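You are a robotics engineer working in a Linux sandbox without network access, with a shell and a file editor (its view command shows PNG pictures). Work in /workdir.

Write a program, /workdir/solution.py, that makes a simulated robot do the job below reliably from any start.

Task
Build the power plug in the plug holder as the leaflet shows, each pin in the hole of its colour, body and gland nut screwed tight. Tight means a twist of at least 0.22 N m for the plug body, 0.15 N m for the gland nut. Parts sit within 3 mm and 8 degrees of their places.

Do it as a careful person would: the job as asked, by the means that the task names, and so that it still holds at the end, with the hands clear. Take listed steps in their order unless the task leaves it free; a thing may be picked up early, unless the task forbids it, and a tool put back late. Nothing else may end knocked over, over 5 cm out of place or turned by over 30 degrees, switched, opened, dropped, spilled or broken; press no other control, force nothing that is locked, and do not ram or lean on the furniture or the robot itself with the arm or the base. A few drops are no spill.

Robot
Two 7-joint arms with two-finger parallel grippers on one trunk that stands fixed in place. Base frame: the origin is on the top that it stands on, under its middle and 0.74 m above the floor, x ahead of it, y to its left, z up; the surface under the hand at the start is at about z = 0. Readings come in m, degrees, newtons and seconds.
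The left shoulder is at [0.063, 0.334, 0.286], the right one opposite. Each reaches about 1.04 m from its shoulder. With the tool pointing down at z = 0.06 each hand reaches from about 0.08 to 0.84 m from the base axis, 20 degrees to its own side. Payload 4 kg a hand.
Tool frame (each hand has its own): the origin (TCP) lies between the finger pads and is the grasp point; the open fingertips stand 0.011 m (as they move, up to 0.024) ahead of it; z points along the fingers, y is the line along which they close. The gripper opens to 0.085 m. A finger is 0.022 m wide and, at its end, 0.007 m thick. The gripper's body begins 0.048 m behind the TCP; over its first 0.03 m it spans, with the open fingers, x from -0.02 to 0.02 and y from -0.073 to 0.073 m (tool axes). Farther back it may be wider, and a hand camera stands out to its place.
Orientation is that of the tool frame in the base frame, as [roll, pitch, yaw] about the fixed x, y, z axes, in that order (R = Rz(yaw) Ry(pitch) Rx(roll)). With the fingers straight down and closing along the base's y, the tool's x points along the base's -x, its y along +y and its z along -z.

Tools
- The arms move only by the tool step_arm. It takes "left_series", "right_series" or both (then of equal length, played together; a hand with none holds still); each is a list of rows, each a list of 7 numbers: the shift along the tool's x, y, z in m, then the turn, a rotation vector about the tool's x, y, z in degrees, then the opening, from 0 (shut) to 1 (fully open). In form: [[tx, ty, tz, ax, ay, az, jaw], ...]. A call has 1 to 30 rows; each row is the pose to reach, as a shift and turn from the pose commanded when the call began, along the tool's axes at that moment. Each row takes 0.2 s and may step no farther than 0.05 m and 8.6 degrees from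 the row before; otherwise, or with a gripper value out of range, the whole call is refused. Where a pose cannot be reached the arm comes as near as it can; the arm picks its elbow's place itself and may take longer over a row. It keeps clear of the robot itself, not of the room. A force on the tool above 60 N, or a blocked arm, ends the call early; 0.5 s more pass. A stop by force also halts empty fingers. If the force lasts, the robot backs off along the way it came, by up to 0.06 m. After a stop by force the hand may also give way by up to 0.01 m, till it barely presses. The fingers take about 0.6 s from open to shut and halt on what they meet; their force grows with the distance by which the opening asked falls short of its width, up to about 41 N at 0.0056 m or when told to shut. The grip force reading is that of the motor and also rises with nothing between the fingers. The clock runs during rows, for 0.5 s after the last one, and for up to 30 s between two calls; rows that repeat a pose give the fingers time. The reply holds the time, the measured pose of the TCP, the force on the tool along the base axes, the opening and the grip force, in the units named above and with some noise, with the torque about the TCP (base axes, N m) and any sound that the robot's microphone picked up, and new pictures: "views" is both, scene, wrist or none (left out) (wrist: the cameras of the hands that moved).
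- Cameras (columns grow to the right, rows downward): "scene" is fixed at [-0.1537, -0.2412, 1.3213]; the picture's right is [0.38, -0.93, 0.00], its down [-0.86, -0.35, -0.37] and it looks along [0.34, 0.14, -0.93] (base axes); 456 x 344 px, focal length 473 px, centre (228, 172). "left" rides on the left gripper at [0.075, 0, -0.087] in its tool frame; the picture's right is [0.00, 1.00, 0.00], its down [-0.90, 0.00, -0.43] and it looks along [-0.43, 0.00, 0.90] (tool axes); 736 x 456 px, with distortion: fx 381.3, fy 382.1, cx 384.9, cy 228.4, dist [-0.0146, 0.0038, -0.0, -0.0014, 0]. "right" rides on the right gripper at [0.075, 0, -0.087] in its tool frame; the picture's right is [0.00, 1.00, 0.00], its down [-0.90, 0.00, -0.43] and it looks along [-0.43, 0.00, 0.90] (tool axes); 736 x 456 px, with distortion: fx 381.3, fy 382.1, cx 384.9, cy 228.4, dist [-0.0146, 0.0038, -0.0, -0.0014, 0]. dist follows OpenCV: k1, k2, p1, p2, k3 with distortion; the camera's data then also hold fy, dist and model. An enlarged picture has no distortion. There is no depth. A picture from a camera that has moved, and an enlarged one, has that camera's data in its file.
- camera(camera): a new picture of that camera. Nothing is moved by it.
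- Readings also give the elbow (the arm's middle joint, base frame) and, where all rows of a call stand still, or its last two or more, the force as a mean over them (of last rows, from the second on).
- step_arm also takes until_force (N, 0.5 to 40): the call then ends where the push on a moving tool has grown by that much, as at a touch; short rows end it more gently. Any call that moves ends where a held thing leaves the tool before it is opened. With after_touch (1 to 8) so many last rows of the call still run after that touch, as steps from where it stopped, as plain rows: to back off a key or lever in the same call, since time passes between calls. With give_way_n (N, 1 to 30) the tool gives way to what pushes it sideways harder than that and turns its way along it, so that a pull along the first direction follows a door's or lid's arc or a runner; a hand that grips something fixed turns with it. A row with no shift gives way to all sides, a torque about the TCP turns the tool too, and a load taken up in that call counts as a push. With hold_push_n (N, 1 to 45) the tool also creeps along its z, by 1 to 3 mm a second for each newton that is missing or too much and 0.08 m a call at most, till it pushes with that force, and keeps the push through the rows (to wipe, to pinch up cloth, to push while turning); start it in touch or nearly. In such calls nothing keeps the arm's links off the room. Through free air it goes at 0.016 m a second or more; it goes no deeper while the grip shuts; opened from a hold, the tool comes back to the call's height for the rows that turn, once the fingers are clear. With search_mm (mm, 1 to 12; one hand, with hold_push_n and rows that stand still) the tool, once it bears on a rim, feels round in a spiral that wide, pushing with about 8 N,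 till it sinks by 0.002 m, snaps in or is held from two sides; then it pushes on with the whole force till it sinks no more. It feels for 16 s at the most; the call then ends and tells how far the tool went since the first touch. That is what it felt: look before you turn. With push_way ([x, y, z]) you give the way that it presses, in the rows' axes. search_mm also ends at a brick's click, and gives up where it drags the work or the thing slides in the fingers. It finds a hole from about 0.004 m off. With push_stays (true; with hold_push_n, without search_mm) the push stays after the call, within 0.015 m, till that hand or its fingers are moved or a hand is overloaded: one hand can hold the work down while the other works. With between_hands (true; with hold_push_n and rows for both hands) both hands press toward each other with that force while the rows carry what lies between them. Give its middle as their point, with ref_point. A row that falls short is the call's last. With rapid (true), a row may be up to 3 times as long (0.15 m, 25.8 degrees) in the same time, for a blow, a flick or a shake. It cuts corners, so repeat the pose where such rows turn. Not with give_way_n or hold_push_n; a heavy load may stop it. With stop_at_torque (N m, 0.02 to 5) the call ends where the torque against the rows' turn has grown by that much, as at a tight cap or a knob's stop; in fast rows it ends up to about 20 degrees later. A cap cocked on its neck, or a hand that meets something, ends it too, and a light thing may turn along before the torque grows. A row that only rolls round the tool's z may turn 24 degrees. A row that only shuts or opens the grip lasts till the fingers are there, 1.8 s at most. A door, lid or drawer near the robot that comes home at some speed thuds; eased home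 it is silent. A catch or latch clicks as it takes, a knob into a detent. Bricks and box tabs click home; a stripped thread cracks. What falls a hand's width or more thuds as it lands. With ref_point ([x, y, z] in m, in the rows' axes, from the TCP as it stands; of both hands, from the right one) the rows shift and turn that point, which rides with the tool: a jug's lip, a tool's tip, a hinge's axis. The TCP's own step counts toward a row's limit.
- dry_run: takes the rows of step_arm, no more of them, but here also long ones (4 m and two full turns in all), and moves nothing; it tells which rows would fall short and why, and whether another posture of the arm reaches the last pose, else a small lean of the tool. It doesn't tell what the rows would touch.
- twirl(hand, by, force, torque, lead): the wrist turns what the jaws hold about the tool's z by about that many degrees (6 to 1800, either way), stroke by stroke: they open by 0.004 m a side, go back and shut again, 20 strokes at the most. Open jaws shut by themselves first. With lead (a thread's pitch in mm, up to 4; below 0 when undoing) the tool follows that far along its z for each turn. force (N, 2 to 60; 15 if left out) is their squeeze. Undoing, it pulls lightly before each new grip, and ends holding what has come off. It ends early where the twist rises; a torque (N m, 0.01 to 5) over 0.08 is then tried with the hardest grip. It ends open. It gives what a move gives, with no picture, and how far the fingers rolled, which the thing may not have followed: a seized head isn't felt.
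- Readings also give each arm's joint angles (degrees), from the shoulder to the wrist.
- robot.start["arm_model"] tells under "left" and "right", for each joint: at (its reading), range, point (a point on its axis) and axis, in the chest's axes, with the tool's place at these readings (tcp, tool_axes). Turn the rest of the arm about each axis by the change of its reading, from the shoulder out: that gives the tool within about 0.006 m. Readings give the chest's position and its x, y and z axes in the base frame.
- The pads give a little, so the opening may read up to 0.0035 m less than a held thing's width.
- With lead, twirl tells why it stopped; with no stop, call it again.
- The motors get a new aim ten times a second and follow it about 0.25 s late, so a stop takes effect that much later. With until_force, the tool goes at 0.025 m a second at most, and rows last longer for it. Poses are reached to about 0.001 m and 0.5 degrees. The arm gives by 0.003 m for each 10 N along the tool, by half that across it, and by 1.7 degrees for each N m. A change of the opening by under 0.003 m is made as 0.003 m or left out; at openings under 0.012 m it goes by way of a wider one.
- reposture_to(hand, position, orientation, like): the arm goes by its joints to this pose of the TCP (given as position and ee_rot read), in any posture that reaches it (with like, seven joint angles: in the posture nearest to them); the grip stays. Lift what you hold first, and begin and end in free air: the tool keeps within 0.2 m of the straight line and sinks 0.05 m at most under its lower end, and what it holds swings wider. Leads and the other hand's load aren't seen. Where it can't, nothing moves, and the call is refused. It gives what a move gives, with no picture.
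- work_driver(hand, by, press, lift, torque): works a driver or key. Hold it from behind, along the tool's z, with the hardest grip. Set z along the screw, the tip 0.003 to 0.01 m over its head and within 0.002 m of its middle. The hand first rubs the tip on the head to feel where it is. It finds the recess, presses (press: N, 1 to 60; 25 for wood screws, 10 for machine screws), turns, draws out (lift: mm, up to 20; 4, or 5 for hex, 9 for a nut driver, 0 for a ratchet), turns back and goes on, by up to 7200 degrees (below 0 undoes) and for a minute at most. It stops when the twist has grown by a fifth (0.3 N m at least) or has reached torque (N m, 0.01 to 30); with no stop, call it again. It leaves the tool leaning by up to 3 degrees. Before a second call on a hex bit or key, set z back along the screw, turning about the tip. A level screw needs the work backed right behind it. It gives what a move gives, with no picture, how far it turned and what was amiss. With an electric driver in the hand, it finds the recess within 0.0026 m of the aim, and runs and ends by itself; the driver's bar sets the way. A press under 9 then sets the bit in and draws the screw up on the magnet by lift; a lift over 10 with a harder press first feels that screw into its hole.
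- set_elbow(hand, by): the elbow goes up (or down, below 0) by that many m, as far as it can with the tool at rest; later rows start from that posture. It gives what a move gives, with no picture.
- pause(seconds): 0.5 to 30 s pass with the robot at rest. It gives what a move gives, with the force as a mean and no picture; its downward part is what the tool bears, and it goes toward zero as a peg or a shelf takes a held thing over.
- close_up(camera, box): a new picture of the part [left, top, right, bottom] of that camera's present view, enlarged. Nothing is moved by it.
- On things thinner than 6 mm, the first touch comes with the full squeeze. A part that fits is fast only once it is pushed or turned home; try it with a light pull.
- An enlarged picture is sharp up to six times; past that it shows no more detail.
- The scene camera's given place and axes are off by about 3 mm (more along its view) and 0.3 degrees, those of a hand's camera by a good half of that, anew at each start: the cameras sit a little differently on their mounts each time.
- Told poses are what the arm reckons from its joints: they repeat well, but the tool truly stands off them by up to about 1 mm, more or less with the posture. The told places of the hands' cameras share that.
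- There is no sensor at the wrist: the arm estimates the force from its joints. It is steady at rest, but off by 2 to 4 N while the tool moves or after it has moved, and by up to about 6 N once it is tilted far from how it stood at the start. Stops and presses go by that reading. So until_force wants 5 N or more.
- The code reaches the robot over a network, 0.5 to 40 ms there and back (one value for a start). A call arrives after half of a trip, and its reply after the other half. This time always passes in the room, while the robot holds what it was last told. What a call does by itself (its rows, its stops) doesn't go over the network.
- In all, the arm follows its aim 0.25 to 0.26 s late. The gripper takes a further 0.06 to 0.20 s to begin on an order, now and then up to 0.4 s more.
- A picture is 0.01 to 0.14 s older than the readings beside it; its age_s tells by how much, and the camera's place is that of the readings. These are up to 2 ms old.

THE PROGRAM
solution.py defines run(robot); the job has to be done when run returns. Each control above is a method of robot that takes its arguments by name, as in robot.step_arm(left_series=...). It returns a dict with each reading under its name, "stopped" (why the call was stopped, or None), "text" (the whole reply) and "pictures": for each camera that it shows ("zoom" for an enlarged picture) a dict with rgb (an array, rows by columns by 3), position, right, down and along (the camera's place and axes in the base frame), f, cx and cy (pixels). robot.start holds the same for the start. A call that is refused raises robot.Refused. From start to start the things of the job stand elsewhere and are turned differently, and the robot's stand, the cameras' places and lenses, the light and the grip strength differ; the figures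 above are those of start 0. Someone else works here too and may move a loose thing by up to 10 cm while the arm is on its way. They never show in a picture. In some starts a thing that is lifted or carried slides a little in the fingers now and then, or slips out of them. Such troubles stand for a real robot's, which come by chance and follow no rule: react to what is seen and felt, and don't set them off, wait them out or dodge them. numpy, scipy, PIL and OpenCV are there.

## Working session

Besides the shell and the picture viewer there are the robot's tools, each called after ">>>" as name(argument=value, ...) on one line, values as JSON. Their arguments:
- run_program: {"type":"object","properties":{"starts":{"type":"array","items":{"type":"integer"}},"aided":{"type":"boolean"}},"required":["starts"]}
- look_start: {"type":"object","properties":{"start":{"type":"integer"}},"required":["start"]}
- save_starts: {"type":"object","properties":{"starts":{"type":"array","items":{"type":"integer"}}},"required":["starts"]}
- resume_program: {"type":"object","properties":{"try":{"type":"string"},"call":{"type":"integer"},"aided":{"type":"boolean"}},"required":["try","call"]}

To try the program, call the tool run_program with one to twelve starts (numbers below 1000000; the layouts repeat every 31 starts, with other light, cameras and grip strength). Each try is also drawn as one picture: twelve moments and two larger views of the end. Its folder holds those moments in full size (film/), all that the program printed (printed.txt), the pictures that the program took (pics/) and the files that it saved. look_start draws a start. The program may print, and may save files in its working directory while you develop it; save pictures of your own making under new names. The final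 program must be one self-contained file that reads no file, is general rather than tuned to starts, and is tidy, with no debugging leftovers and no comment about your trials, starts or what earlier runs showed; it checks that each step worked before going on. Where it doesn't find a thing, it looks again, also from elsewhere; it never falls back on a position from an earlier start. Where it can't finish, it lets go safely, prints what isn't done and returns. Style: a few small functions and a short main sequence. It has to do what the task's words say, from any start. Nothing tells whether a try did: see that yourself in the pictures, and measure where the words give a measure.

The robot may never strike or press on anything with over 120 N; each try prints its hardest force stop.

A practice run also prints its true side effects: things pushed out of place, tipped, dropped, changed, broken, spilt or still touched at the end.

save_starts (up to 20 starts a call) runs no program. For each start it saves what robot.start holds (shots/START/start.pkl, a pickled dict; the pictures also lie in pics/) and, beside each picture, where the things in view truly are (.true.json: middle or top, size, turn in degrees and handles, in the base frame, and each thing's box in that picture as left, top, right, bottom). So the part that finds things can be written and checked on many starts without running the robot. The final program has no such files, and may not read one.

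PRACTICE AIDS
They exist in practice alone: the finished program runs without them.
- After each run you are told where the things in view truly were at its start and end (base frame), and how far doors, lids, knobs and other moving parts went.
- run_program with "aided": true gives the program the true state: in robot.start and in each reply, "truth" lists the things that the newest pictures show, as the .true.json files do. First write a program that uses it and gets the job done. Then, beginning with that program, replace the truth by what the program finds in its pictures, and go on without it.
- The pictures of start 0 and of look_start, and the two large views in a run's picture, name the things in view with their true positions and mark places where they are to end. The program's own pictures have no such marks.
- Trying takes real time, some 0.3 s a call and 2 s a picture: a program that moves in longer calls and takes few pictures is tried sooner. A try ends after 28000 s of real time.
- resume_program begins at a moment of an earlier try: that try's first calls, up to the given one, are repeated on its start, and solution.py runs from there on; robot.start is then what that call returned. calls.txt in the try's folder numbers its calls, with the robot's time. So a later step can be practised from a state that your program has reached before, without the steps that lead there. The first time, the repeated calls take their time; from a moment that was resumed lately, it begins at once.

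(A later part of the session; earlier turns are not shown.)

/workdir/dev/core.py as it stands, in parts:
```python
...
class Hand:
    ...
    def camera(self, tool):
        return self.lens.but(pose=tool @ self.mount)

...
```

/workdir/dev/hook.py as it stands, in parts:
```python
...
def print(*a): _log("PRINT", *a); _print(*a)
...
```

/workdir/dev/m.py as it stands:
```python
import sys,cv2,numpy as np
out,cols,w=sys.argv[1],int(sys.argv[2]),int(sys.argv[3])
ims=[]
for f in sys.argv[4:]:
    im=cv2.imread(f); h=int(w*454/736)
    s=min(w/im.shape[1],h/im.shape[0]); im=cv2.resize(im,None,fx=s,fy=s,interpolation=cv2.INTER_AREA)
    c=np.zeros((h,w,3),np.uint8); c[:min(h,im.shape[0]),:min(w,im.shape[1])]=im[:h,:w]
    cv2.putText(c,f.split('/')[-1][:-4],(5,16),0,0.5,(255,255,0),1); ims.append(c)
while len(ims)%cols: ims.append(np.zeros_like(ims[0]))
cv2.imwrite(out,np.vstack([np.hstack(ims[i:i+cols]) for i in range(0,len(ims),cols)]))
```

>>> run_program(starts=[114,115,116,117,118,119,120,121,122,123,124,125], aided=true)

```text
start 114: the program ran to its end; ended at 1023 s after 551 calls; force stops 0; side effects: none; picture: runs/066_start114/film.png
truly, at the start (base frame, m): plug shell middle [0.242, 0.076, 0.032], turned 2.0 degrees; contact carrier middle [0.242, 0.341, 0.015], turned 83.0 degrees; green contact pin middle [0.23, -0.148, 0.049], turned -90.0 degrees; brown contact pin middle [0.23, -0.034, 0.048], turned -90.0 degrees; grey contact pin middle [0.23, -0.072, 0.048], turned -90.0 degrees; blue contact pin middle [0.23, -0.11, 0.048], turned -90.0 degrees; pin retainer middle [0.17, 0.471, 0.006], turned -115.0 degrees; sealing ring middle [0.348, 0.523, 0.004], turned -136.0 degrees; cable grommet middle [0.346, -0.212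, 0.013], turned -8.0 degrees; plug body middle [0.057, 0.479, 0.03], turned -101.0 degrees; gland nut middle [0.258, -0.272, 0.017], turned 17.0 degrees; parts carton middle [0.605, -0.24, 0.075], turned -92.0 degrees; leaflet middle [0.509, 0.176, 0.133], turned -98.0 degrees
truly, at the end (base frame, m): plug shell middle [0.238, 0.225, 0.042], turned -91.0 degrees; contact carrier middle [0.238, 0.226, 0.069], turned -91.0 degrees; pin retainer middle [0.239, 0.226, 0.092], turned 125.0 degrees; sealing ring middle [0.24, 0.226, 0.061], turned 139.0 degrees; cable grommet middle [0.24, 0.225, 0.149], turned 58.0 degrees; plug body middle [0.24, 0.225, 0.104], turned -128.0 degrees; gland nut middle [0.24, 0.225, 0.15], turned -102.0 degrees

start 115: the program ran to its end; ended at 880 s after 480 calls; force stops 0; side effects: none; picture: runs/066_start115/film.png
truly, at the start (base frame, m): plug shell middle [0.371, 0.238, 0.032], turned 114.0 degrees; contact carrier middle [0.181, 0.306, 0.015], turned 173.0 degrees; green contact pin middle [0.23, -0.248, 0.049], turned -90.0 degrees; brown contact pin middle [0.23, -0.134, 0.048], turned -90.0 degrees; black contact pin middle [0.23, -0.286, 0.048], turned -90.0 degrees; grey contact pin middle [0.23, -0.172, 0.048], turned -90.0 degrees; blue contact pin middle [0.23, -0.21, 0.048], turned -90.0 degrees; pin retainer middle [0.197, 0.426, 0.006], turned 84.0 degrees; sealing ring middle [0.211, -0.025, 0.004], turned -76.0 degrees; clamping cage middle [0.163, 0.213, 0.012], turned -139.0 degrees; cable grommet middle [0.19, -0.128, 0.013], turned 20.0 degrees; plug body middle [0.378, 0.387, 0.03], turned -143.0 degrees; gland nut middle [0.362, 0.019, 0.017], turned 73.0 degrees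; parts carton middle [0.605, 0.46, 0.075], turned -87.0 degrees; leaflet middle [0.556, 0.072, 0.133], turned -92.0 degrees; parts carton middle [0.605, -0.34, 0.075], turned -92.0 degrees
truly, at the end (base frame, m): plug shell middle [0.239, 0.125, 0.042], turned -91.0 degrees; contact carrier middle [0.239, 0.124, 0.069], turned -91.0 degrees; pin retainer middle [0.241, 0.125, 0.092], turned 125.0 degrees; sealing ring middle [0.24, 0.125, 0.061], turned -95.0 degrees; clamping cage middle [0.24, 0.124, 0.141], turned -162.0 degrees; cable grommet middle [0.241, 0.124, 0.149], turned 70.0 degrees; plug body middle [0.241, 0.125, 0.104], turned -71.0 degrees; gland nut middle [0.241, 0.125, 0.15], turned -171.0 degrees

start 116: the program ran to its end; ended at 943 s after 518 calls; force stops 0; side effects: none; picture: runs/066_start116/film.png
truly, at the start (base frame, m): plug shell middle [0.163, 0.042, 0.032], turned 123.0 degrees; contact carrier middle [0.412, 0.211, 0.015], turned 33.0 degrees; green contact pin middle [0.28, -0.298, 0.049], turned -90.0 degrees; brown contact pin middle [0.28, -0.184, 0.048], turned -90.0 degrees; black contact pin middle [0.28, -0.336, 0.048], turned -90.0 degrees; grey contact pin middle [0.28, -0.222, 0.048], turned -90.0 degrees; blue contact pin middle [0.28, -0.26, 0.048], turned -90.0 degrees; pin retainer middle [0.452, 0.433, 0.006], turned -115.0 degrees; sealing ring middle [0.374, 0.103, 0.004], turned -133.0 degrees; clamping cage middle [0.08, -0.092, 0.012], turned 31.0 degrees; cable grommet middle [0.408, -0.09, 0.013], turned 34.0 degrees; plug body middle [0.329, 0.323, 0.03], turned 101.0 degrees; gland nut middle [0.118, -0.155, 0.017], turned -112.0 degrees; parts carton middle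 [0.655, -0.39, 0.075], turned -92.0 degrees; leaflet middle [0.607, 0.004, 0.133], turned -89.0 degrees
truly, at the end (base frame, m): plug shell middle [0.288, 0.075, 0.042], turned -91.0 degrees; contact carrier middle [0.288, 0.075, 0.069], turned -91.0 degrees; green contact pin middle [0.274, 0.075, 0.062], turned -85.0 degrees; brown contact pin middle [0.285, 0.061, 0.063], turned -31.0 degrees; black contact pin middle [0.302, 0.066, 0.063], turned 163.0 degrees; grey contact pin middle [0.302, 0.084, 0.063], turned -90.0 degrees; blue contact pin middle [0.285, 0.089, 0.063], turned -168.0 degrees; pin retainer middle [0.289, 0.075, 0.092], turned -163.0 degrees; sealing ring middle [0.29, 0.074, 0.061], turned 151.0 degrees; cable grommet middle [0.29, 0.074, 0.149], turned 24.0 degrees; plug body middle [0.29, 0.075, 0.104], turned 33.0 degrees; gland nut middle [0.29, 0.075, 0.15], turned 91.0 degrees
Trying again: the black pin slipped out of the fingers.
Trying again: the blue pin slipped out of the fingers.

start 117: the program ran to its end; ended at 1070 s after 542 calls; force stops 0; side effects: none; picture: runs/066_start117/film.png
truly, at the start (base frame, m): plug shell middle [0.074, 0.599, 0.032], turned -14.0 degrees; contact carrier middle [0.318, 0.133, 0.015], turned -52.0 degrees; pin retainer middle [0.342, 0.41, 0.006], turned -173.0 degrees; clamping cage middle [0.186, 0.114, 0.012], turned 151.0 degrees; cable grommet middle [0.244, -0.02, 0.013], turned -6.0 degrees; plug body middle [0.335, 0.578, 0.03], turned -42.0 degrees; gland nut middle [0.017, -0.089, 0.017], turned 83.0 degrees; parts carton middle [0.555, 0.61, 0.075], turned -87.0 degrees; leaflet middle [0.518, 0.213, 0.133], turned -94.0 degrees; parts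 carton middle [0.555, -0.19, 0.075], turned -92.0 degrees
truly, at the end (base frame, m): plug shell middle [0.188, 0.275, 0.042], turned -92.0 degrees; contact carrier middle [0.189, 0.275, 0.069], turned -91.0 degrees; pin retainer middle [0.19, 0.275, 0.092], turned -91.0 degrees; sealing ring middle [0.19, 0.275, 0.061], turned -71.0 degrees; clamping cage middle [0.19, 0.274, 0.141], turned 94.0 degrees; cable grommet middle [0.19, 0.275, 0.149], turned 10.0 degrees; plug body middle [0.19, 0.275, 0.104], turned 12.0 degrees; gland nut middle [0.19, 0.275, 0.15], turned -28.0 degrees

start 118: the program ran to its end; ended at 3942 s after 1740 calls; force stops 0; side effects: none; picture: runs/066_start118/film.png
truly, at the start (base frame, m): plug shell middle [0.141, 0.053, 0.032], turned -92.0 degrees; contact carrier middle [0.129, 0.19, 0.015], turned -9.0 degrees; pin retainer middle [0.265, 0.422, 0.006], turned -109.0 degrees; sealing ring middle [0.26, 0.33, 0.004], turned 98.0 degrees; clamping cage middle [0.454, -0.206, 0.012], turned -56.0 degrees; cable grommet middle [0.398, 0.069, 0.013], turned -162.0 degrees; plug body middle [0.438, 0.408, 0.03], turned 87.0 degrees; gland nut middle [0.415, -0.006, 0.017], turned 91.0 degrees; leaflet middle [0.57, 0.07, 0.133], turned -87.0 degrees; parts carton middle [0.605, -0.34, 0.075], turned -92.0 degrees; parts carton middle [0.605, 0.46, 0.075], turned -87.0 degrees
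truly, at the end (base frame, m): plug shell middle [0.284, 0.35, 0.032], turned -95.0 degrees; contact carrier middle [0.285, 0.35, 0.059], turned -96.0 degrees; green contact pin middle [0.271, 0.352, 0.052], turned -92.0 degrees; brown contact pin middle [0.28, 0.337, 0.053], turned -67.0 degrees; black contact pin middle [0.298, 0.34, 0.053], turned -80.0 degrees; grey contact pin middle [0.3, 0.358, 0.053], turned -64.0 degrees; pin retainer middle [0.287, 0.351, 0.082], turned -96.0 degrees; sealing ring middle [0.285, 0.35, 0.051], turned 93.0 degrees; clamping cage middle [0.454, -0.206, 0.012], turned -56.0 degrees; cable grommet middle [0.398, 0.069, 0.013], turned -162.0 degrees; plug body middle [0.237, 0.111, 0.056], turned -12.0 degrees; gland nut middle [0.415, -0.006, 0.017], turned 91.0 degrees
Trying again: the brown pin slipped out of the fingers.
Trying again: the body didn't go in.
Trying again: the body doesn't show in its place.
Trying again: the body doesn't show in its place.
Trying again: the body doesn't show in its place.
Trying again: the body can't be found.
Trying again: the body doesn't show in its place.
Trying again: the body can't be found.
Trying again: the body can't be found.
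Trying again: the body doesn't show in its place.
Not done: body, cage, grommet, nut, because the body could not be built in.

start 119: the program ran to its end; ended at 948 s after 516 calls; force stops 0; side effects: none; picture: runs/066_start119/film.png
truly, at the start (base frame, m): plug shell middle [0.252, 0.115, 0.032], turned 82.0 degrees; contact carrier middle [0.355, 0.554, 0.015], turned -25.0 degrees; green contact pin middle [0.23, -0.148, 0.049], turned -90.0 degrees; pin retainer middle [0.231, 0.437, 0.006], turned 131.0 degrees; sealing ring middle [0.229, 0.345, 0.004], turned 148.0 degrees; clamping cage middle [0.145, -0.187, 0.012], turned -157.0 degrees; cable grommet middle [0.361, -0.141, 0.013], turned -81.0 degrees; plug body middle [0.405, 0.288, 0.03], turned 146.0 degrees; gland nut middle [0.3, 0.028, 0.017], turned 21.0 degrees; leaflet middle [0.59, 0.144, 0.133], turned -93.0 degrees; parts carton middle [0.605, -0.24, 0.075], turned -92.0 degrees
truly, at the end (base frame, m): plug shell middle [0.238, 0.225, 0.042], turned -91.0 degrees; contact carrier middle [0.239, 0.225, 0.069], turned -91.0 degrees; pin retainer middle [0.241, 0.225, 0.092], turned 125.0 degrees; sealing ring middle [0.24, 0.225, 0.061], turned 133.0 degrees; cable grommet middle [0.24, 0.225, 0.149], turned -23.0 degrees; plug body middle [0.24, 0.224, 0.104], turned -49.0 degrees; gland nut middle [0.24, 0.224, 0.15], turned 129.0 degrees

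start 120: the program ran to its end; ended at 1049 s after 532 calls; force stops 0; side effects: none; picture: runs/066_start120/film.png
truly, at the start (base frame, m): plug shell middle [0.063, 0.546, 0.032], turned 140.0 degrees; contact carrier middle [0.33, 0.359, 0.015], turned 103.0 degrees; green contact pin middle [0.18, -0.098, 0.049], turned -90.0 degrees; black contact pin middle [0.18, -0.136, 0.048], turned -90.0 degrees; grey contact pin middle [0.18, -0.022, 0.048], turned -90.0 degrees; blue contact pin middle [0.18, -0.06, 0.048], turned -90.0 degrees; pin retainer middle [0.043, 0.448, 0.006], turned -110.0 degrees; sealing ring middle [0.165, 0.39, 0.004], turned -55.0 degrees; clamping cage middle [0.375, 0.222, 0.012], turned 108.0 degrees; cable grommet middle [0.302, 0.146, 0.013], turned -77.0 degrees; plug body middle [0.282, 0.259, 0.03], turned 57.0 degrees; gland nut middle [0.23, 0.154, 0.017], turned 104.0 degrees; parts carton middle [0.555, 0.61, 0.075], turned -87.0 degrees; leaflet middle [0.524, 0.187, 0.133], turned -85.0 degrees; parts carton middle [0.555, -0.19, 0.075], turned -92.0 degrees
truly, at the end (base frame, m): plug shell middle [0.188, 0.274, 0.042], turned -90.0 degrees; contact carrier middle [0.189, 0.275, 0.069], turned -90.0 degrees; green contact pin middle [0.175, 0.275, 0.062], turned 167.0 degrees; brown contact pin middle [0.185, 0.26, 0.063], turned 166.0 degrees; grey contact pin middle [0.202, 0.284, 0.063], turned 164.0 degrees; blue contact pin middle [0.185, 0.289, 0.063], turned -121.0 degrees; pin retainer middle [0.19, 0.275, 0.092], turned 126.0 degrees; sealing ring middle [0.19, 0.274, 0.061], turned -52.0 degrees; clamping cage middle [0.19, 0.275, 0.141], turned -126.0 degrees; cable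 grommet middle [0.19, 0.275, 0.149], turned -81.0 degrees; plug body middle [0.19, 0.274, 0.104], turned 20.0 degrees; gland nut middle [0.19, 0.274, 0.15], turned -67.0 degrees

start 121: the program ran to its end; ended at 927 s after 484 calls; force stops 0; side effects: none; picture: runs/066_start121/film.png
truly, at the start (base frame, m): plug shell middle [0.277, 0.132, 0.032], turned -82.0 degrees; contact carrier middle [0.05, -0.098, 0.015], turned -12.0 degrees; pin retainer middle [0.292, 0.253, 0.006], turned 93.0 degrees; sealing ring middle [0.323, -0.003, 0.004], turned 134.0 degrees; clamping cage middle [0.232, -0.228, 0.012], turned -167.0 degrees; cable grommet middle [0.262, -0.133, 0.013], turned 104.0 degrees; plug body middle [-0.037, 0.13, 0.03], turned 161.0 degrees; gland nut middle [0.31, -0.376, 0.017], turned -100.0 degrees; parts carton middle [0.555, -0.49, 0.075], turned -92.0 degrees; leaflet middle [0.508, -0.094, 0.133], turned -96.0 degrees
truly, at the end (base frame, m): plug shell middle [0.188, -0.025, 0.042], turned -91.0 degrees; pin retainer middle [0.19, -0.025, 0.092], turned 124.0 degrees; cable grommet middle [0.19, -0.025, 0.149], turned 112.0 degrees; plug body middle [0.189, -0.025, 0.104], turned 18.0 degrees; gland nut middle [0.189, -0.025, 0.15], turned 166.0 degrees

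start 122: the program ran to its end; ended at 1167 s after 579 calls; force stops 0; side effects: none; picture: runs/066_start122/film.png
truly, at the start (base frame, m): plug shell middle [0.262, 0.104, 0.032], turned -71.0 degrees; contact carrier middle [0.029, 0.428, 0.015], turned 154.0 degrees; green contact pin middle [0.13, -0.148, 0.049], turned -90.0 degrees; black contact pin middle [0.13, -0.186, 0.048], turned -90.0 degrees; pin retainer middle [0.248, 0.212, 0.006], turned 148.0 degrees; sealing ring middle [0.192, 0.39, 0.004], turned 159.0 degrees; clamping cage middle [0.221, -0.283, 0.012], turned 4.0 degrees; cable grommet middle [0.025, -0.105, 0.013], turned -125.0 degrees; plug body middle [0.238, 0.55, 0.03], turned 169.0 degrees; gland nut middle [0.228, -0.105, 0.017], turned -128.0 degrees; parts carton middle [0.505, -0.24, 0.075], turned -92.0 degrees; leaflet middle [0.505, 0.153, 0.133], turned -83.0 degrees
truly, at the end (base frame, m): plug shell middle [0.138, 0.224, 0.042], turned -90.0 degrees; sealing ring middle [0.14, 0.224, 0.061], turned 76.0 degrees; clamping cage middle [0.14, 0.225, 0.141], turned -5.0 degrees; cable grommet middle [0.14, 0.225, 0.149], turned -73.0 degrees; plug body middle [0.14, 0.224, 0.104], turned 5.0 degrees; gland nut middle [0.14, 0.224, 0.15], turned -3.0 degrees
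Trying again: the nut slipped out of the fingers.

start 123: the program ran to its end; ended at 1060 s after 570 calls; force stops 0; side effects: none; picture: runs/066_start123/film.png
truly, at the start (base frame, m): plug shell middle [0.129, 0.222, 0.032], turned 96.0 degrees; contact carrier middle [0.31, 0.247, 0.015], turned 149.0 degrees; green contact pin middle [0.28, -0.298, 0.049], turned -90.0 degrees; pin retainer middle [0.4, 0.256, 0.006], turned 118.0 degrees; sealing ring middle [0.161, 0.101, 0.004], turned 125.0 degrees; clamping cage middle [0.117, -0.214, 0.012], turned -156.0 degrees; cable grommet middle [0.5, -0.319, 0.013], turned 106.0 degrees; plug body middle [0.366, 0.103, 0.03], turned 89.0 degrees; gland nut middle [0.151, -0.289, 0.017], turned -75.0 degrees; leaflet middle [0.521, -0.015, 0.133], turned -90.0 degrees; parts carton middle [0.655, -0.39, 0.075], turned -92.0 degrees
truly, at the end (base frame, m): plug shell middle [0.289, 0.075, 0.042], turned -90.0 degrees; contact carrier middle [0.289, 0.074, 0.069], turned -90.0 degrees; pin retainer middle [0.29, 0.074, 0.092], turned 127.0 degrees; sealing ring middle [0.29, 0.074, 0.061], turned 113.0 degrees; cable grommet middle [0.29, 0.074, 0.149], turned 148.0 degrees; plug body middle [0.29, 0.075, 0.104], turned 118.0 degrees; gland nut middle [0.29, 0.075, 0.15], turned 5.0 degrees
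Trying again: the blue pin slipped out of the fingers.
Trying again: the retainer slipped out of the fingers.
Trying again: the nut slipped out of the fingers.

start 124: the program ran to its end; ended at 1065 s after 580 calls; force stops 0; side effects: none; picture: runs/066_start124/film.png
truly, at the start (base frame, m): plug shell middle [0.262, 0.005, 0.032], turned 169.0 degrees; contact carrier middle [0.109, 0.142, 0.015], turned 171.0 degrees; green contact pin middle [0.23, -0.248, 0.049], turned -90.0 degrees; brown contact pin middle [0.23, -0.134, 0.048], turned -90.0 degrees; black contact pin middle [0.23, -0.286, 0.048], turned -90.0 degrees; grey contact pin middle [0.23, -0.172, 0.048], turned -90.0 degrees; blue contact pin middle [0.23, -0.21, 0.048], turned -90.0 degrees; pin retainer middle [0.408, 0.107, 0.006], turned -23.0 degrees; sealing ring middle [0.109, 0.029, 0.004], turned 86.0 degrees; clamping cage middle [0.447, -0.342, 0.012], turned -158.0 degrees; cable grommet middle [0.403, -0.171, 0.013], turned -177.0 degrees; plug body middle [0.317, 0.335, 0.03], turned 155.0 degrees; gland nut middle [0.103, -0.141, 0.017], turned -160.0 degrees; leaflet middle [0.594, 0.055, 0.133], turned -94.0 degrees; parts carton middle [0.605, -0.34, 0.075], turned -92.0 degrees
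truly, at the end (base frame, m): plug shell middle [0.239, 0.125, 0.042], turned -91.0 degrees; blue contact pin middle [0.236, 0.139, 0.063], turned -22.0 degrees; pin retainer middle [0.24, 0.125, 0.092], turned -18.0 degrees; sealing ring middle [0.24, 0.124, 0.061], turned 23.0 degrees; clamping cage middle [0.241, 0.125, 0.141], turned -108.0 degrees; cable grommet middle [0.241, 0.124, 0.149], turned 51.0 degrees; plug body middle [0.24, 0.125, 0.104], turned -3.0 degrees; gland nut middle [0.24, 0.125, 0.15], turned 23.0 degrees
Trying again: the blue pin slipped out of the fingers.
Trying again: the body slipped out of the fingers.
Trying again: the grommet slipped out of the fingers.

start 125: the program ran to its end; ended at 953 s after 523 calls; force stops 0; side effects: none; picture: runs/066_start125/film.png
truly, at the start (base frame, m): plug shell middle [0.341, 0.408, 0.032], turned -13.0 degrees; contact carrier middle [0.139, 0.052, 0.015], turned -118.0 degrees; pin retainer middle [0.338, 0.177, 0.006], turned -110.0 degrees; sealing ring middle [0.313, -0.092, 0.004], turned 0.0 degrees; clamping cage middle [0.356, 0.082, 0.012], turned 69.0 degrees; cable grommet middle [0.312, -0.187, 0.013], turned 127.0 degrees; plug body middle [0.248, 0.261, 0.03], turned 84.0 degrees; gland nut middle [0.147, -0.215, 0.017], turned 94.0 degrees; leaflet middle [0.571, 0.008, 0.133], turned -73.0 degrees; parts carton middle [0.605, -0.39, 0.075], turned -92.0 degrees; parts carton middle [0.605, 0.41, 0.075], turned -87.0 degrees
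truly, at the end (base frame, m): plug shell middle [0.238, 0.075, 0.042], turned -91.0 degrees; contact carrier middle [0.238, 0.075, 0.069], turned -93.0 degrees; green contact pin middle [0.225, 0.076, 0.062], turned -94.0 degrees; brown contact pin middle [0.234, 0.061, 0.063], turned -17.0 degrees; black contact pin middle [0.251, 0.065, 0.063], turned -77.0 degrees; grey contact pin middle [0.252, 0.083, 0.063], turned -92.0 degrees; blue contact pin middle [0.236, 0.089, 0.063], turned -93.0 degrees; pin retainer middle [0.24, 0.075, 0.092], turned -93.0 degrees; sealing ring middle [0.239, 0.075, 0.061], turned 51.0 degrees; clamping cage middle [0.239, 0.075, 0.141], turned 112.0 degrees; cable grommet middle [0.239, 0.075, 0.149], turned 161.0 degrees; plug body middle [0.239, 0.075, 0.104], turned 37.0 degrees; gland nut middle [0.239, 0.075, 0.15], turned -82.0 degrees
Trying again: the brown pin slipped out of the fingers.
```

```bash
cd /workdir; python3 dev/s2.py 066 | cut -c1-330; cat > dev/l.sh <<'E'
# usage: l.sh run from-pattern lines
grep -A${3:-30} -m1 "$2" /workdir/runs/$1/log.txt | sed 's/\[0\.[0-9]*, 0\.[0-9]*, 0\.[0-9, .]*\]/[..]/g' | cut -c1-${4:-240}
E
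sh dev/l.sh 066_start118 "STATE build_in body" 48
```

```text
== runs/066_start114
== runs/066_start115
== runs/066_start116
   black pin .. SLIP #161 S1<312 -129 5 t86> ... put ck+
   blue pin .. SLIP #227 xxx S1<220 -214 5 t86> ... put ck+
== runs/066_start117
== runs/066_start118
   brown pin .. SLIP #135 S1<234 -5 5 t86> ... put ... put ck+
   body . S1 .. nogo nogo put ck? .. x S1<215 -29 29 t109> .... put ck? xxx S1<30 77 40 t0> ... put ck? . x . S11<237 111 56 t93> .. draw S11 xxx S12 .. x draw S12 xxx S12 xxx S12 xxx S12 xxx S12 .. x S12x ck? . x . S12 xx . S10 xxx S11 xx . S11 xxx S12x draw S11 xxx S12 xx . S ...  xx . S12 xxx S12x ck? FAIL  the body could not
== runs/066_start119
== runs/066_start120
== runs/066_start121
== runs/066_start122
   nut ... SLIP #487 S1<210 -91 17 t0> ... put ck+ ck+
== runs/066_start123
   blue pin .. SLIP #205 ... put ck+
   retainer .... SLIP #256 S1<393 256 6 t0> .... put ck+
   nut ... SLIP #487 S1<140 -322 17 t0> ... put ck+ ck+
== runs/066_start124
   blue pin .. SLIP #202 S1<301 -94 5 t86> ... put ck+
   body ... put ... SLIP #365 S3<274 -165 29 t109> .. S1 .. put ck+ ck+
   grommet ... SLIP #481 S1<304 -47 13 t82> .... put ck+
== runs/066_start125
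   brown pin .. SLIP #136 xxx S1<245 -88 5 t86> ... put ck+
 535.0 #342 STATE build_in body
 535.0 #342 STATE inspect body
 549.1 #348    travel left JOINTS  14.1s [-16.  25.  -4. 109.   2.  46. -10.] off [-0. -1.  0. -0.]
 550.1 #350 sight body True o90 [0.6] [-0.8 -0.  -0.4  0.9 -0.4 -0. ] [437.6 407.7  30.3] yaw 96.8 tilt 90 true [438. 408.  30.] yaw -3 tilt 90 [0.1s]
 550.1 #350 plan body None [0.0s]
 552.9 #351    travel left glide  2.8s [-22. -11.  -2. 106. -10.  62.  23.] off [ 4.  3.  1. -1.]
 553.9 #353 search 1   [[-0.9, 1.2, 0.8], [0.5, 1.0, -0.6]] [0.3s]
 553.9 #353 plan body left lean 30 yaw -83 cost 0.58 at [434.95 399.31  43.78] [1.1s]
 559.4 #354    travel left glide  5.5s [-36.  24.  11. 121. -46.  56. -13.] off [-7. -9.  3. -3.]
 561.1 #357 sight body True o92 [0.53] [ 0.3 -0.  -0.3 -0.1  0.4 -0. ] [437.7 407.3  30. ] yaw 96.9 tilt 90 true [438. 408.  30.] yaw -3 tilt 90 [0.1s]
 563.3 #360 sight body True o93 [0.49] [-0.  -0.1  0.  -0.  -0.  -0. ] [437.7 407.4  30. ] yaw 96.9 tilt 90 true [438. 408.  30.] yaw -3 tilt 90 [0.1s]
 577.3 #366    travel left glide body 7.1s [-58.  54. -48. 103.   4.  90. 140.] off [-15. -27.  10. -19.]
 578.3 #368 sight_held body o94 [..] [ 0.3  0.3  0.7  0.1 -4.6  0.3] left lean -61 yaw 44 cost 0.48 at [250.16 135.87 102.39] 0.0588 [0.7s]
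 578.3 #369 sight_stack o95 [0.62] [-0.8  1.4 -0.7 -0.3  0.1 -0.4] [1.7s]
 588.6 #371    step_arm STOP stopped in row 21 (left hand): until_force [-1.5 -1.7 -1.9] z 0.1079 []
 605.7 #372    FEEL [-0.3  2.2 -1.2] ["left joints allow a turn about the tool's z of: [120.0, -360.0]", 'the left tool went since the first touch: [-0.0006, 0.0018, -0.0006]']
 607.0 #373 insert TROUBLE the body didn't go in o96 [0.59] [ 0.1  0.6  0.1 -0.   0.  -0.1]
 607.0 #373 PRINT Trying again: the body didn't go in.
 611.0 #374    travel left glide body 4.0s [-55.  57. -44.  97.   4.  97. 141.] off [-20. -36.  13. -26.]
 612.0 #376 sight_held body o97 [..] [ 8.6 -0.2  1.5  0.6  0.6  1.2] left lean -65 yaw 43 cost 1.18 at [251.78 134.36 100.78] 0.0588 [0.7s]
 612.0 #377 sight_stack o98 [0.26] [-0.3 -0.8  0.5  0.   0.1 -0.2] [2.0s]
 622.9 #379    let_go body part at [ 0.7  0.2 -3.4 -0.3 -0.3 59.2] [-1.5 -1.2 -1.1]
 625.5 #381 insert o99 [0.19] [ 0.2 -0.3 -0.   0.   0.  -3.3] [3.0s]
 629.7 #382    travel left glide  4.2s [ 21.   7. -30. 125.   4.  49.  -6.] off [-25. -28.   4.  -5.]
 630.7 #384 sight_stack o100 [0.52] [ 0.6 -0.3  0.4 -0.2 -0.2  0. ] [1.1s]
 630.7 #385 check TROUBLE the body doesn't show in its place o101 [..] [-1.3 -0.6 -2.2 -0.2  0.2  0. ]
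 630.7 #385 PRINT Trying again: the body doesn't show in its place.
 630.7 #385 STATE inspect body
 634.3 #386    travel left glide  3.6s [ 18.  15. -20. 105.  -4.  74. -36.] off [-12. -16.   3.  -4.]
 635.3 #388 sight body True o102 [..] [ 1.6 -2.6 -2.   4.3  3.5  0. ] [261.  128.7  75.1] yaw 90.6 tilt 79 true [215. -29.  29.] yaw -140 tilt 109 [20.2s]
 657.9 #389    travel left glide  22.6s [ 20.  11. -30. 121.   7.  50.   6.] off [-25. -29.   7.  -8.]
 658.9 #391 sight body True o103 [..] [-2.2 -0.7 -2.2  2.2 -5.5 -0. ] [258.8 101.4  94.8] yaw 89.7 tilt 85 true [215. -29.  29.] yaw -140 tilt 109 [17.3s]
 680.1 #392    travel left glide  21.2s [  32.    7.  -14.  120.    2.   54. -108.] off [-7. -7.  1. -1.]
 681.2 #394 sight body False o104 [..] [  6.2 -13.1 -16.    0.4  -1.6  -0. ] [258.8 101.4  94.8] yaw 89.7 tilt 85 true [215. -29.  29.] yaw -140 tilt 109 [18.6s]
 681.2 #394 STATE find_again body
 702.9 #395    travel left glide  21.7s [ 44. -12. -26. 105.  18.  77. -73.] off [-41. -31.  -7.  11.]
 703.9 #397 search 1 body [215. -27.  29.] tilt 90; true [215. -29.  29.] yaw -140 tilt 109  [[-0.9, 1.2, 0.8], [0.5, 1.0, -0.6]] [0.9s]
 703.9 #397 STATE inspect body
 707.7 #398    travel left glide  3.8s [ 48.  26. -21. 109.  12.  47. -76.] off [-18. -25.  14. -14.]
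 708.7 #400 sight body True o106 [..] [-1.4  1.3  2.  -4.2  5.8  0. ] [215.3 -29.4  29.9] yaw -125.2 tilt 108 true [215. -29.  29.] yaw -140 tilt 109 [1.8s]
 712.8 #401    travel left glide  4.1s [ 41.  31. -36. 106.  23.  50. -28.] off [-16. -23.  15. -14.]
 713.8 #403 sight body True o107 [..] [-0.7 -0.  -0.2  4.4 -1.7  0. ] [215.1 -29.3  29.9] yaw -125.1 tilt 108 true [215. -29.  29.] yaw -140 tilt 109 [1.7s]
 713.8 #403 plan body left lean 46 yaw 50 cost 0.28 at [213.28 -24.99  46.34] [1.4s]
 719.5 #404    travel left glide  5.7s [ 79.  50. -34.  90.  47.  96.  -6.] off [ -9. -17.   8.  -8.]
 721.2 #407 sight body True o108 [0.67] [ 0.4 -0.3  0.5  0.2  0.  -0. ] [214.6 -29.4  29.4] yaw -125.4 tilt 108 true [215. -29.  29.] yaw -140 tilt 109 [0.1s]
 723.3 #410 sight body True o109 [0.76] [-0.1 -0.1  0.1  0.1 -0.  -0. ] [214.5 -29.5  29.4] yaw -125.4 tilt 108 true [215. -29.  29.] yaw -140 tilt 109 [0.1s]
 736.6 #416    travel left glide body 6.7s [-65.  71. -68.  97.  15.  99. 121.] off [-22. -47.  20. -38.]
 737.7 #418 sight_held body o110 [..] [ 1.1  0.6 -0.5 -0.1  3.  -0.2] left lean -64 yaw 43 cost 0.50 at [251.54 136.09 102.87] 0.0588 [0.8s]
 737.7 #419 sight_stack o111 [0.28] [-1.2 -0.1  0.1  0.1  0.1  0. ] [1.8s]
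```

```bash
cd /workdir; sh dev/l.sh 066_start118 "#419 sight_stack" 30; d=runs/066_start118; python3 dev/m.py dev/a.png 4 380 $d/o094* $d/o095* $d/o097* $d/o098* $d/o099* $d/o100* $d/o101* $d/o102* $d/o110* $d/o111* $d/o112* $d/o113*
```

```text
 737.7 #419 sight_stack o111 [0.28] [-1.2 -0.1  0.1  0.1  0.1  0. ] [1.8s]
 748.3 #421    let_go body part at [ 0.5 -0.3 -3.7 -0.3 -0.3 29.7] [-1.3 -1.9 -2.3]
 750.7 #423 insert o112 [0.18] [ 0.3 -0.5 -0.   0.   0.  -2.9] [3.0s]
 753.6 #424    travel left glide  2.9s [-14.  20. -76. 124.  24.  54.  76.] off [-65. -80.  24. -28.]
 754.6 #426 sight_stack o113 [0.46] [ 0.5  0.8 -0.2 -0.1  0.4 -0.1] [1.2s]
 754.6 #427 check TROUBLE the body doesn't show in its place o114 [..] [ 0.2  2.2 -2.8  0.3 -1.5  0. ]
 754.6 #427 PRINT Trying again: the body doesn't show in its place.
 754.6 #427 STATE inspect body
 761.0 #428    travel left glide  6.4s [  8.  16. -32. 104.  -1.  74. -40.] off [-22. -28.   7.  -8.]
 762.0 #430 sight body False o115 [..] [-0.6 -1.   1.2 -1.6 -2.4 -0. ] [240.8 124.3 144.4] yaw 0.0 tilt 0 true [30. 77. 40.] yaw -100 tilt 0 [22.2s]
 786.5 #431    travel left glide  24.5s [ 18.  23. -46. 100.  15.  80.  -9.] off [-32. -44.  13. -16.]
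 787.5 #433 sight body False o116 [..] [38.1  3.5 10.7 -0.  -3.8 -0. ] [240.8 124.3 144.4] yaw 0.0 tilt 0 true [30. 77. 40.] yaw -100 tilt 0 [20.9s]
 812.3 #434    travel left glide  24.8s [  0.  -0. -21. 121. -17.  63. -73.] off [-20. -20.   0.   0.]
 813.3 #436 sight body False o117 [..] [-0.3  0.1  0.  -0.  -0.   0. ] [240.8 124.3 144.4] yaw 0.0 tilt 0 true [30. 77. 40.] yaw -100 tilt 0 [19.6s]
 813.3 #436 STATE find_again body
 835.3 #437    travel left glide  22.0s [  8.  12. -31.  85.   6.  86. -39.] off [-23. -29.   6.  -6.]
 836.3 #439 search 1 body [26. 78. 40.] tilt 0; true [30. 77. 40.] yaw -100 tilt 0  [[-0.9, 1.2, 0.8], [0.5, 1.0, -0.6]] [0.8s]
 836.3 #439 STATE inspect body
 840.4 #440    travel left glide  4.1s [ 34.  17. -42. 132.  -6.  40. -71.] off [-28. -33.  13. -15.]
 841.4 #442 sight body True o119 [..] [  5.4   0.7  -3.7   9.  -10.9  -0. ] [30.4 77.1 41. ] yaw -7.6 tilt 1 true [30. 77. 40.] yaw -100 tilt 0 [1.8s]
 841.4 #442 plan body right lean 15 yaw -98 cost 0.29 at [30.23 75.3  45.83] [1.1s]
 860.8 #450    travel right JOINTS  19.4s [ 84.  34. -12.  86.   2.  75. -13.] off [-1. -2.  1. -1.]
 862.5 #453 sight body True o120 [0.79] [-0.4  0.4 -0.5 -0.3 -1.  -0. ] [30.  77.5 40.5] yaw -7.6 tilt 0 true [30. 77. 40.] yaw -100 tilt 0 [0.1s]
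 864.6 #456 sight body True o121 [0.77] [-0.  -0.  -0.3 -0.1 -0.  -0. ] [29.9 77.5 40.2] yaw -7.6 tilt 0 true [30. 77. 40.] yaw -100 tilt 0 [0.1s]
 876.1 #461    travel right glide body 3.8s [ 65.  37. -10.  80.  13.  77.  24.] off [ -6. -11.   6.  -5.]
 877.1 #463 sight_held body o122 [..] [-1.  -0.1 -0.9 -0.1  3.2  0. ] right lean 15 yaw -77 cost 0.07 at [240.25 122.69 114.58] 0.0588 [0.6s]
 877.1 #464 sight_stack o123 [0.28] [ 0.3 -1.1  0.7  0.1 -0.4  0.3] [1.0s]
 883.9 #466    let_go body part at [  -0.2   -0.1   -3.3   -0.2   -0.1 -165.3] [ 0.6  0.3 -1.9]
 886.5 #468 insert o124 [0.18] [-0.4 -1.6  0.  -0.   0.   3.3] [1.8s]
 887.6 #469    travel right glide  1.1s [ 59.  31. -15.  87.   9.  62.  27.] off [ -7. -11.   7.  -6.]
 888.6 #471 sight_stack o125 [0.47] [ 0.4  0.3 -0.4  0.1  0.1 -0.1] [1.1s]
```

View /workdir/dev/a.png

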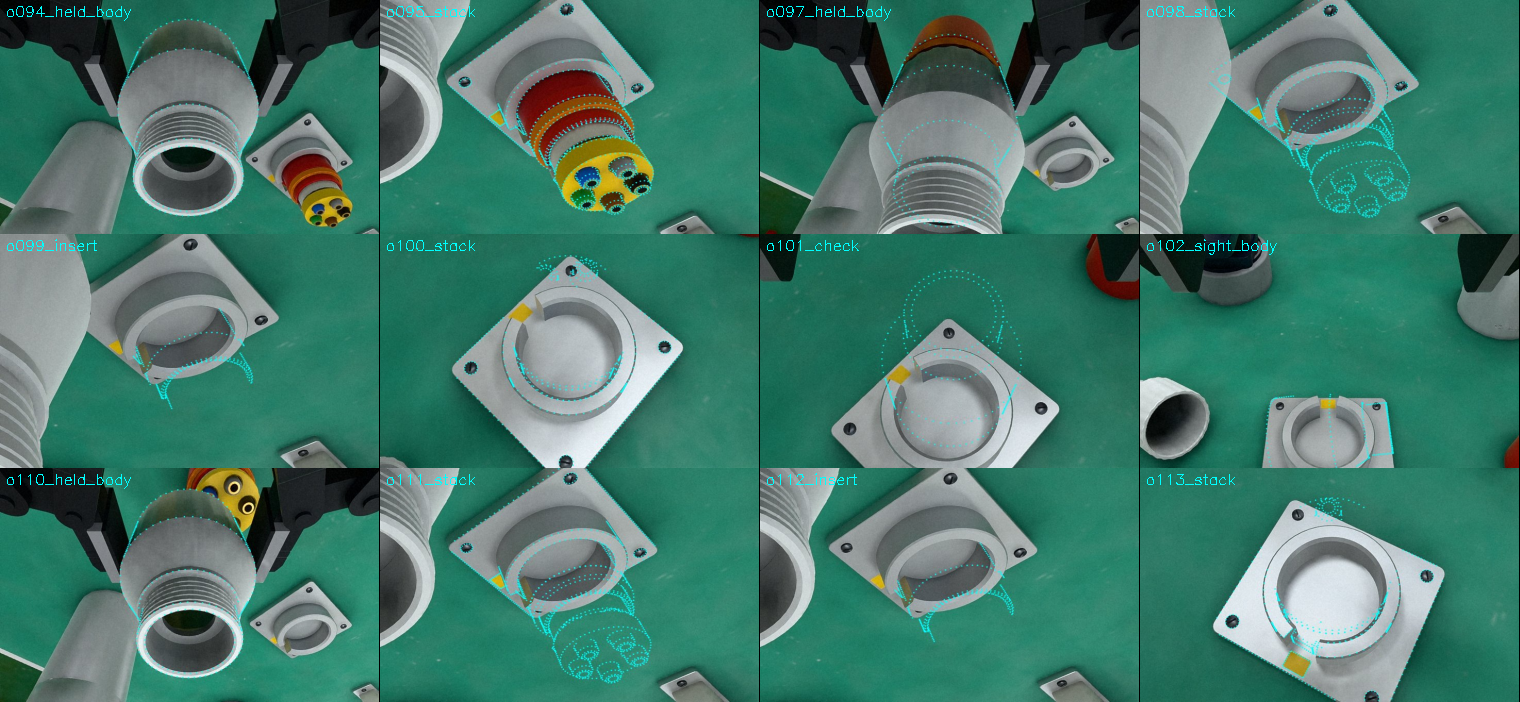

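```bash
cd /workdir; sed -n 364,375p runs/066_start118/calls.txt | cut -c1-150; cat > solution.py <<'E'
def run(robot):
    def say(tag):
        o = robot.camera(camera="left"); tr = o["truth"]; tr = tr["things"] if isinstance(tr, dict) else tr
        o2 = robot.camera(camera="scene"); t2 = o2["truth"]; tr = tr + (t2["things"] if isinstance(t2, dict) else t2)
        print(tag, {t["name"]: (t["centre"], t["tilt"]) for t in tr if t["name"] in ("plug body", "plug shell")}, robot.pause(seconds=0.5)["left_position"])
    say("at 371")
E
```

```text
364 570.2 s step_arm
365 574.1 s step_arm
366 577.3 s step_arm
367 578.3 s pause
368 578.3 s close_up
369 579.0 s close_up
370 583.9 s step_arm
371 588.6 s step_arm
372 605.7 s step_arm
373 607.0 s step_arm
374 611.0 s step_arm
375 612.0 s pause
```

>>> resume_program(try="066_start118", call=371, aided=true)

```text
start 118: the program ran to its end; ended at 590 s after 3 calls; force stops 0; side effects: pp body is still touched; picture: runs/067_start118/film.png
truly, at the start (base frame, m): plug shell middle [0.141, 0.053, 0.032], turned -92.0 degrees; contact carrier middle [0.129, 0.19, 0.015], turned -9.0 degrees; pin retainer middle [0.265, 0.422, 0.006], turned -109.0 degrees; sealing ring middle [0.26, 0.33, 0.004], turned 98.0 degrees; clamping cage middle [0.454, -0.206, 0.012], turned -56.0 degrees; cable grommet middle [0.398, 0.069, 0.013], turned -162.0 degrees; plug body middle [0.438, 0.408, 0.03], turned 87.0 degrees; gland nut middle [0.415, -0.006, 0.017], turned 91.0 degrees; leaflet middle [0.57, 0.07, 0.133], turned -87.0 degrees; parts carton middle [0.605, -0.34, 0.075], turned -92.0 degrees; parts carton middle [0.605, 0.46, 0.075], turned -87.0 degrees
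truly, at the end (base frame, m): plug shell middle [0.239, 0.124, 0.042], turned -91.0 degrees; sealing ring middle [0.24, 0.124, 0.061], turned 97.0 degrees; clamping cage middle [0.454, -0.206, 0.012], turned -56.0 degrees; cable grommet middle [0.398, 0.069, 0.013], turned -162.0 degrees; plug body middle [0.24, 0.123, 0.111], turned 58.0 degrees; gland nut middle [0.415, -0.006, 0.017], turned 91.0 degrees; leaflet middle [0.57, 0.07, 0.133], turned -87.0 degrees
at 371 {'plug shell': ([0.239, 0.124, 0.042], 1), 'plug body': ([0.24, 0.123, 0.111], 1)} [0.2512, 0.1337, 0.1077]
```

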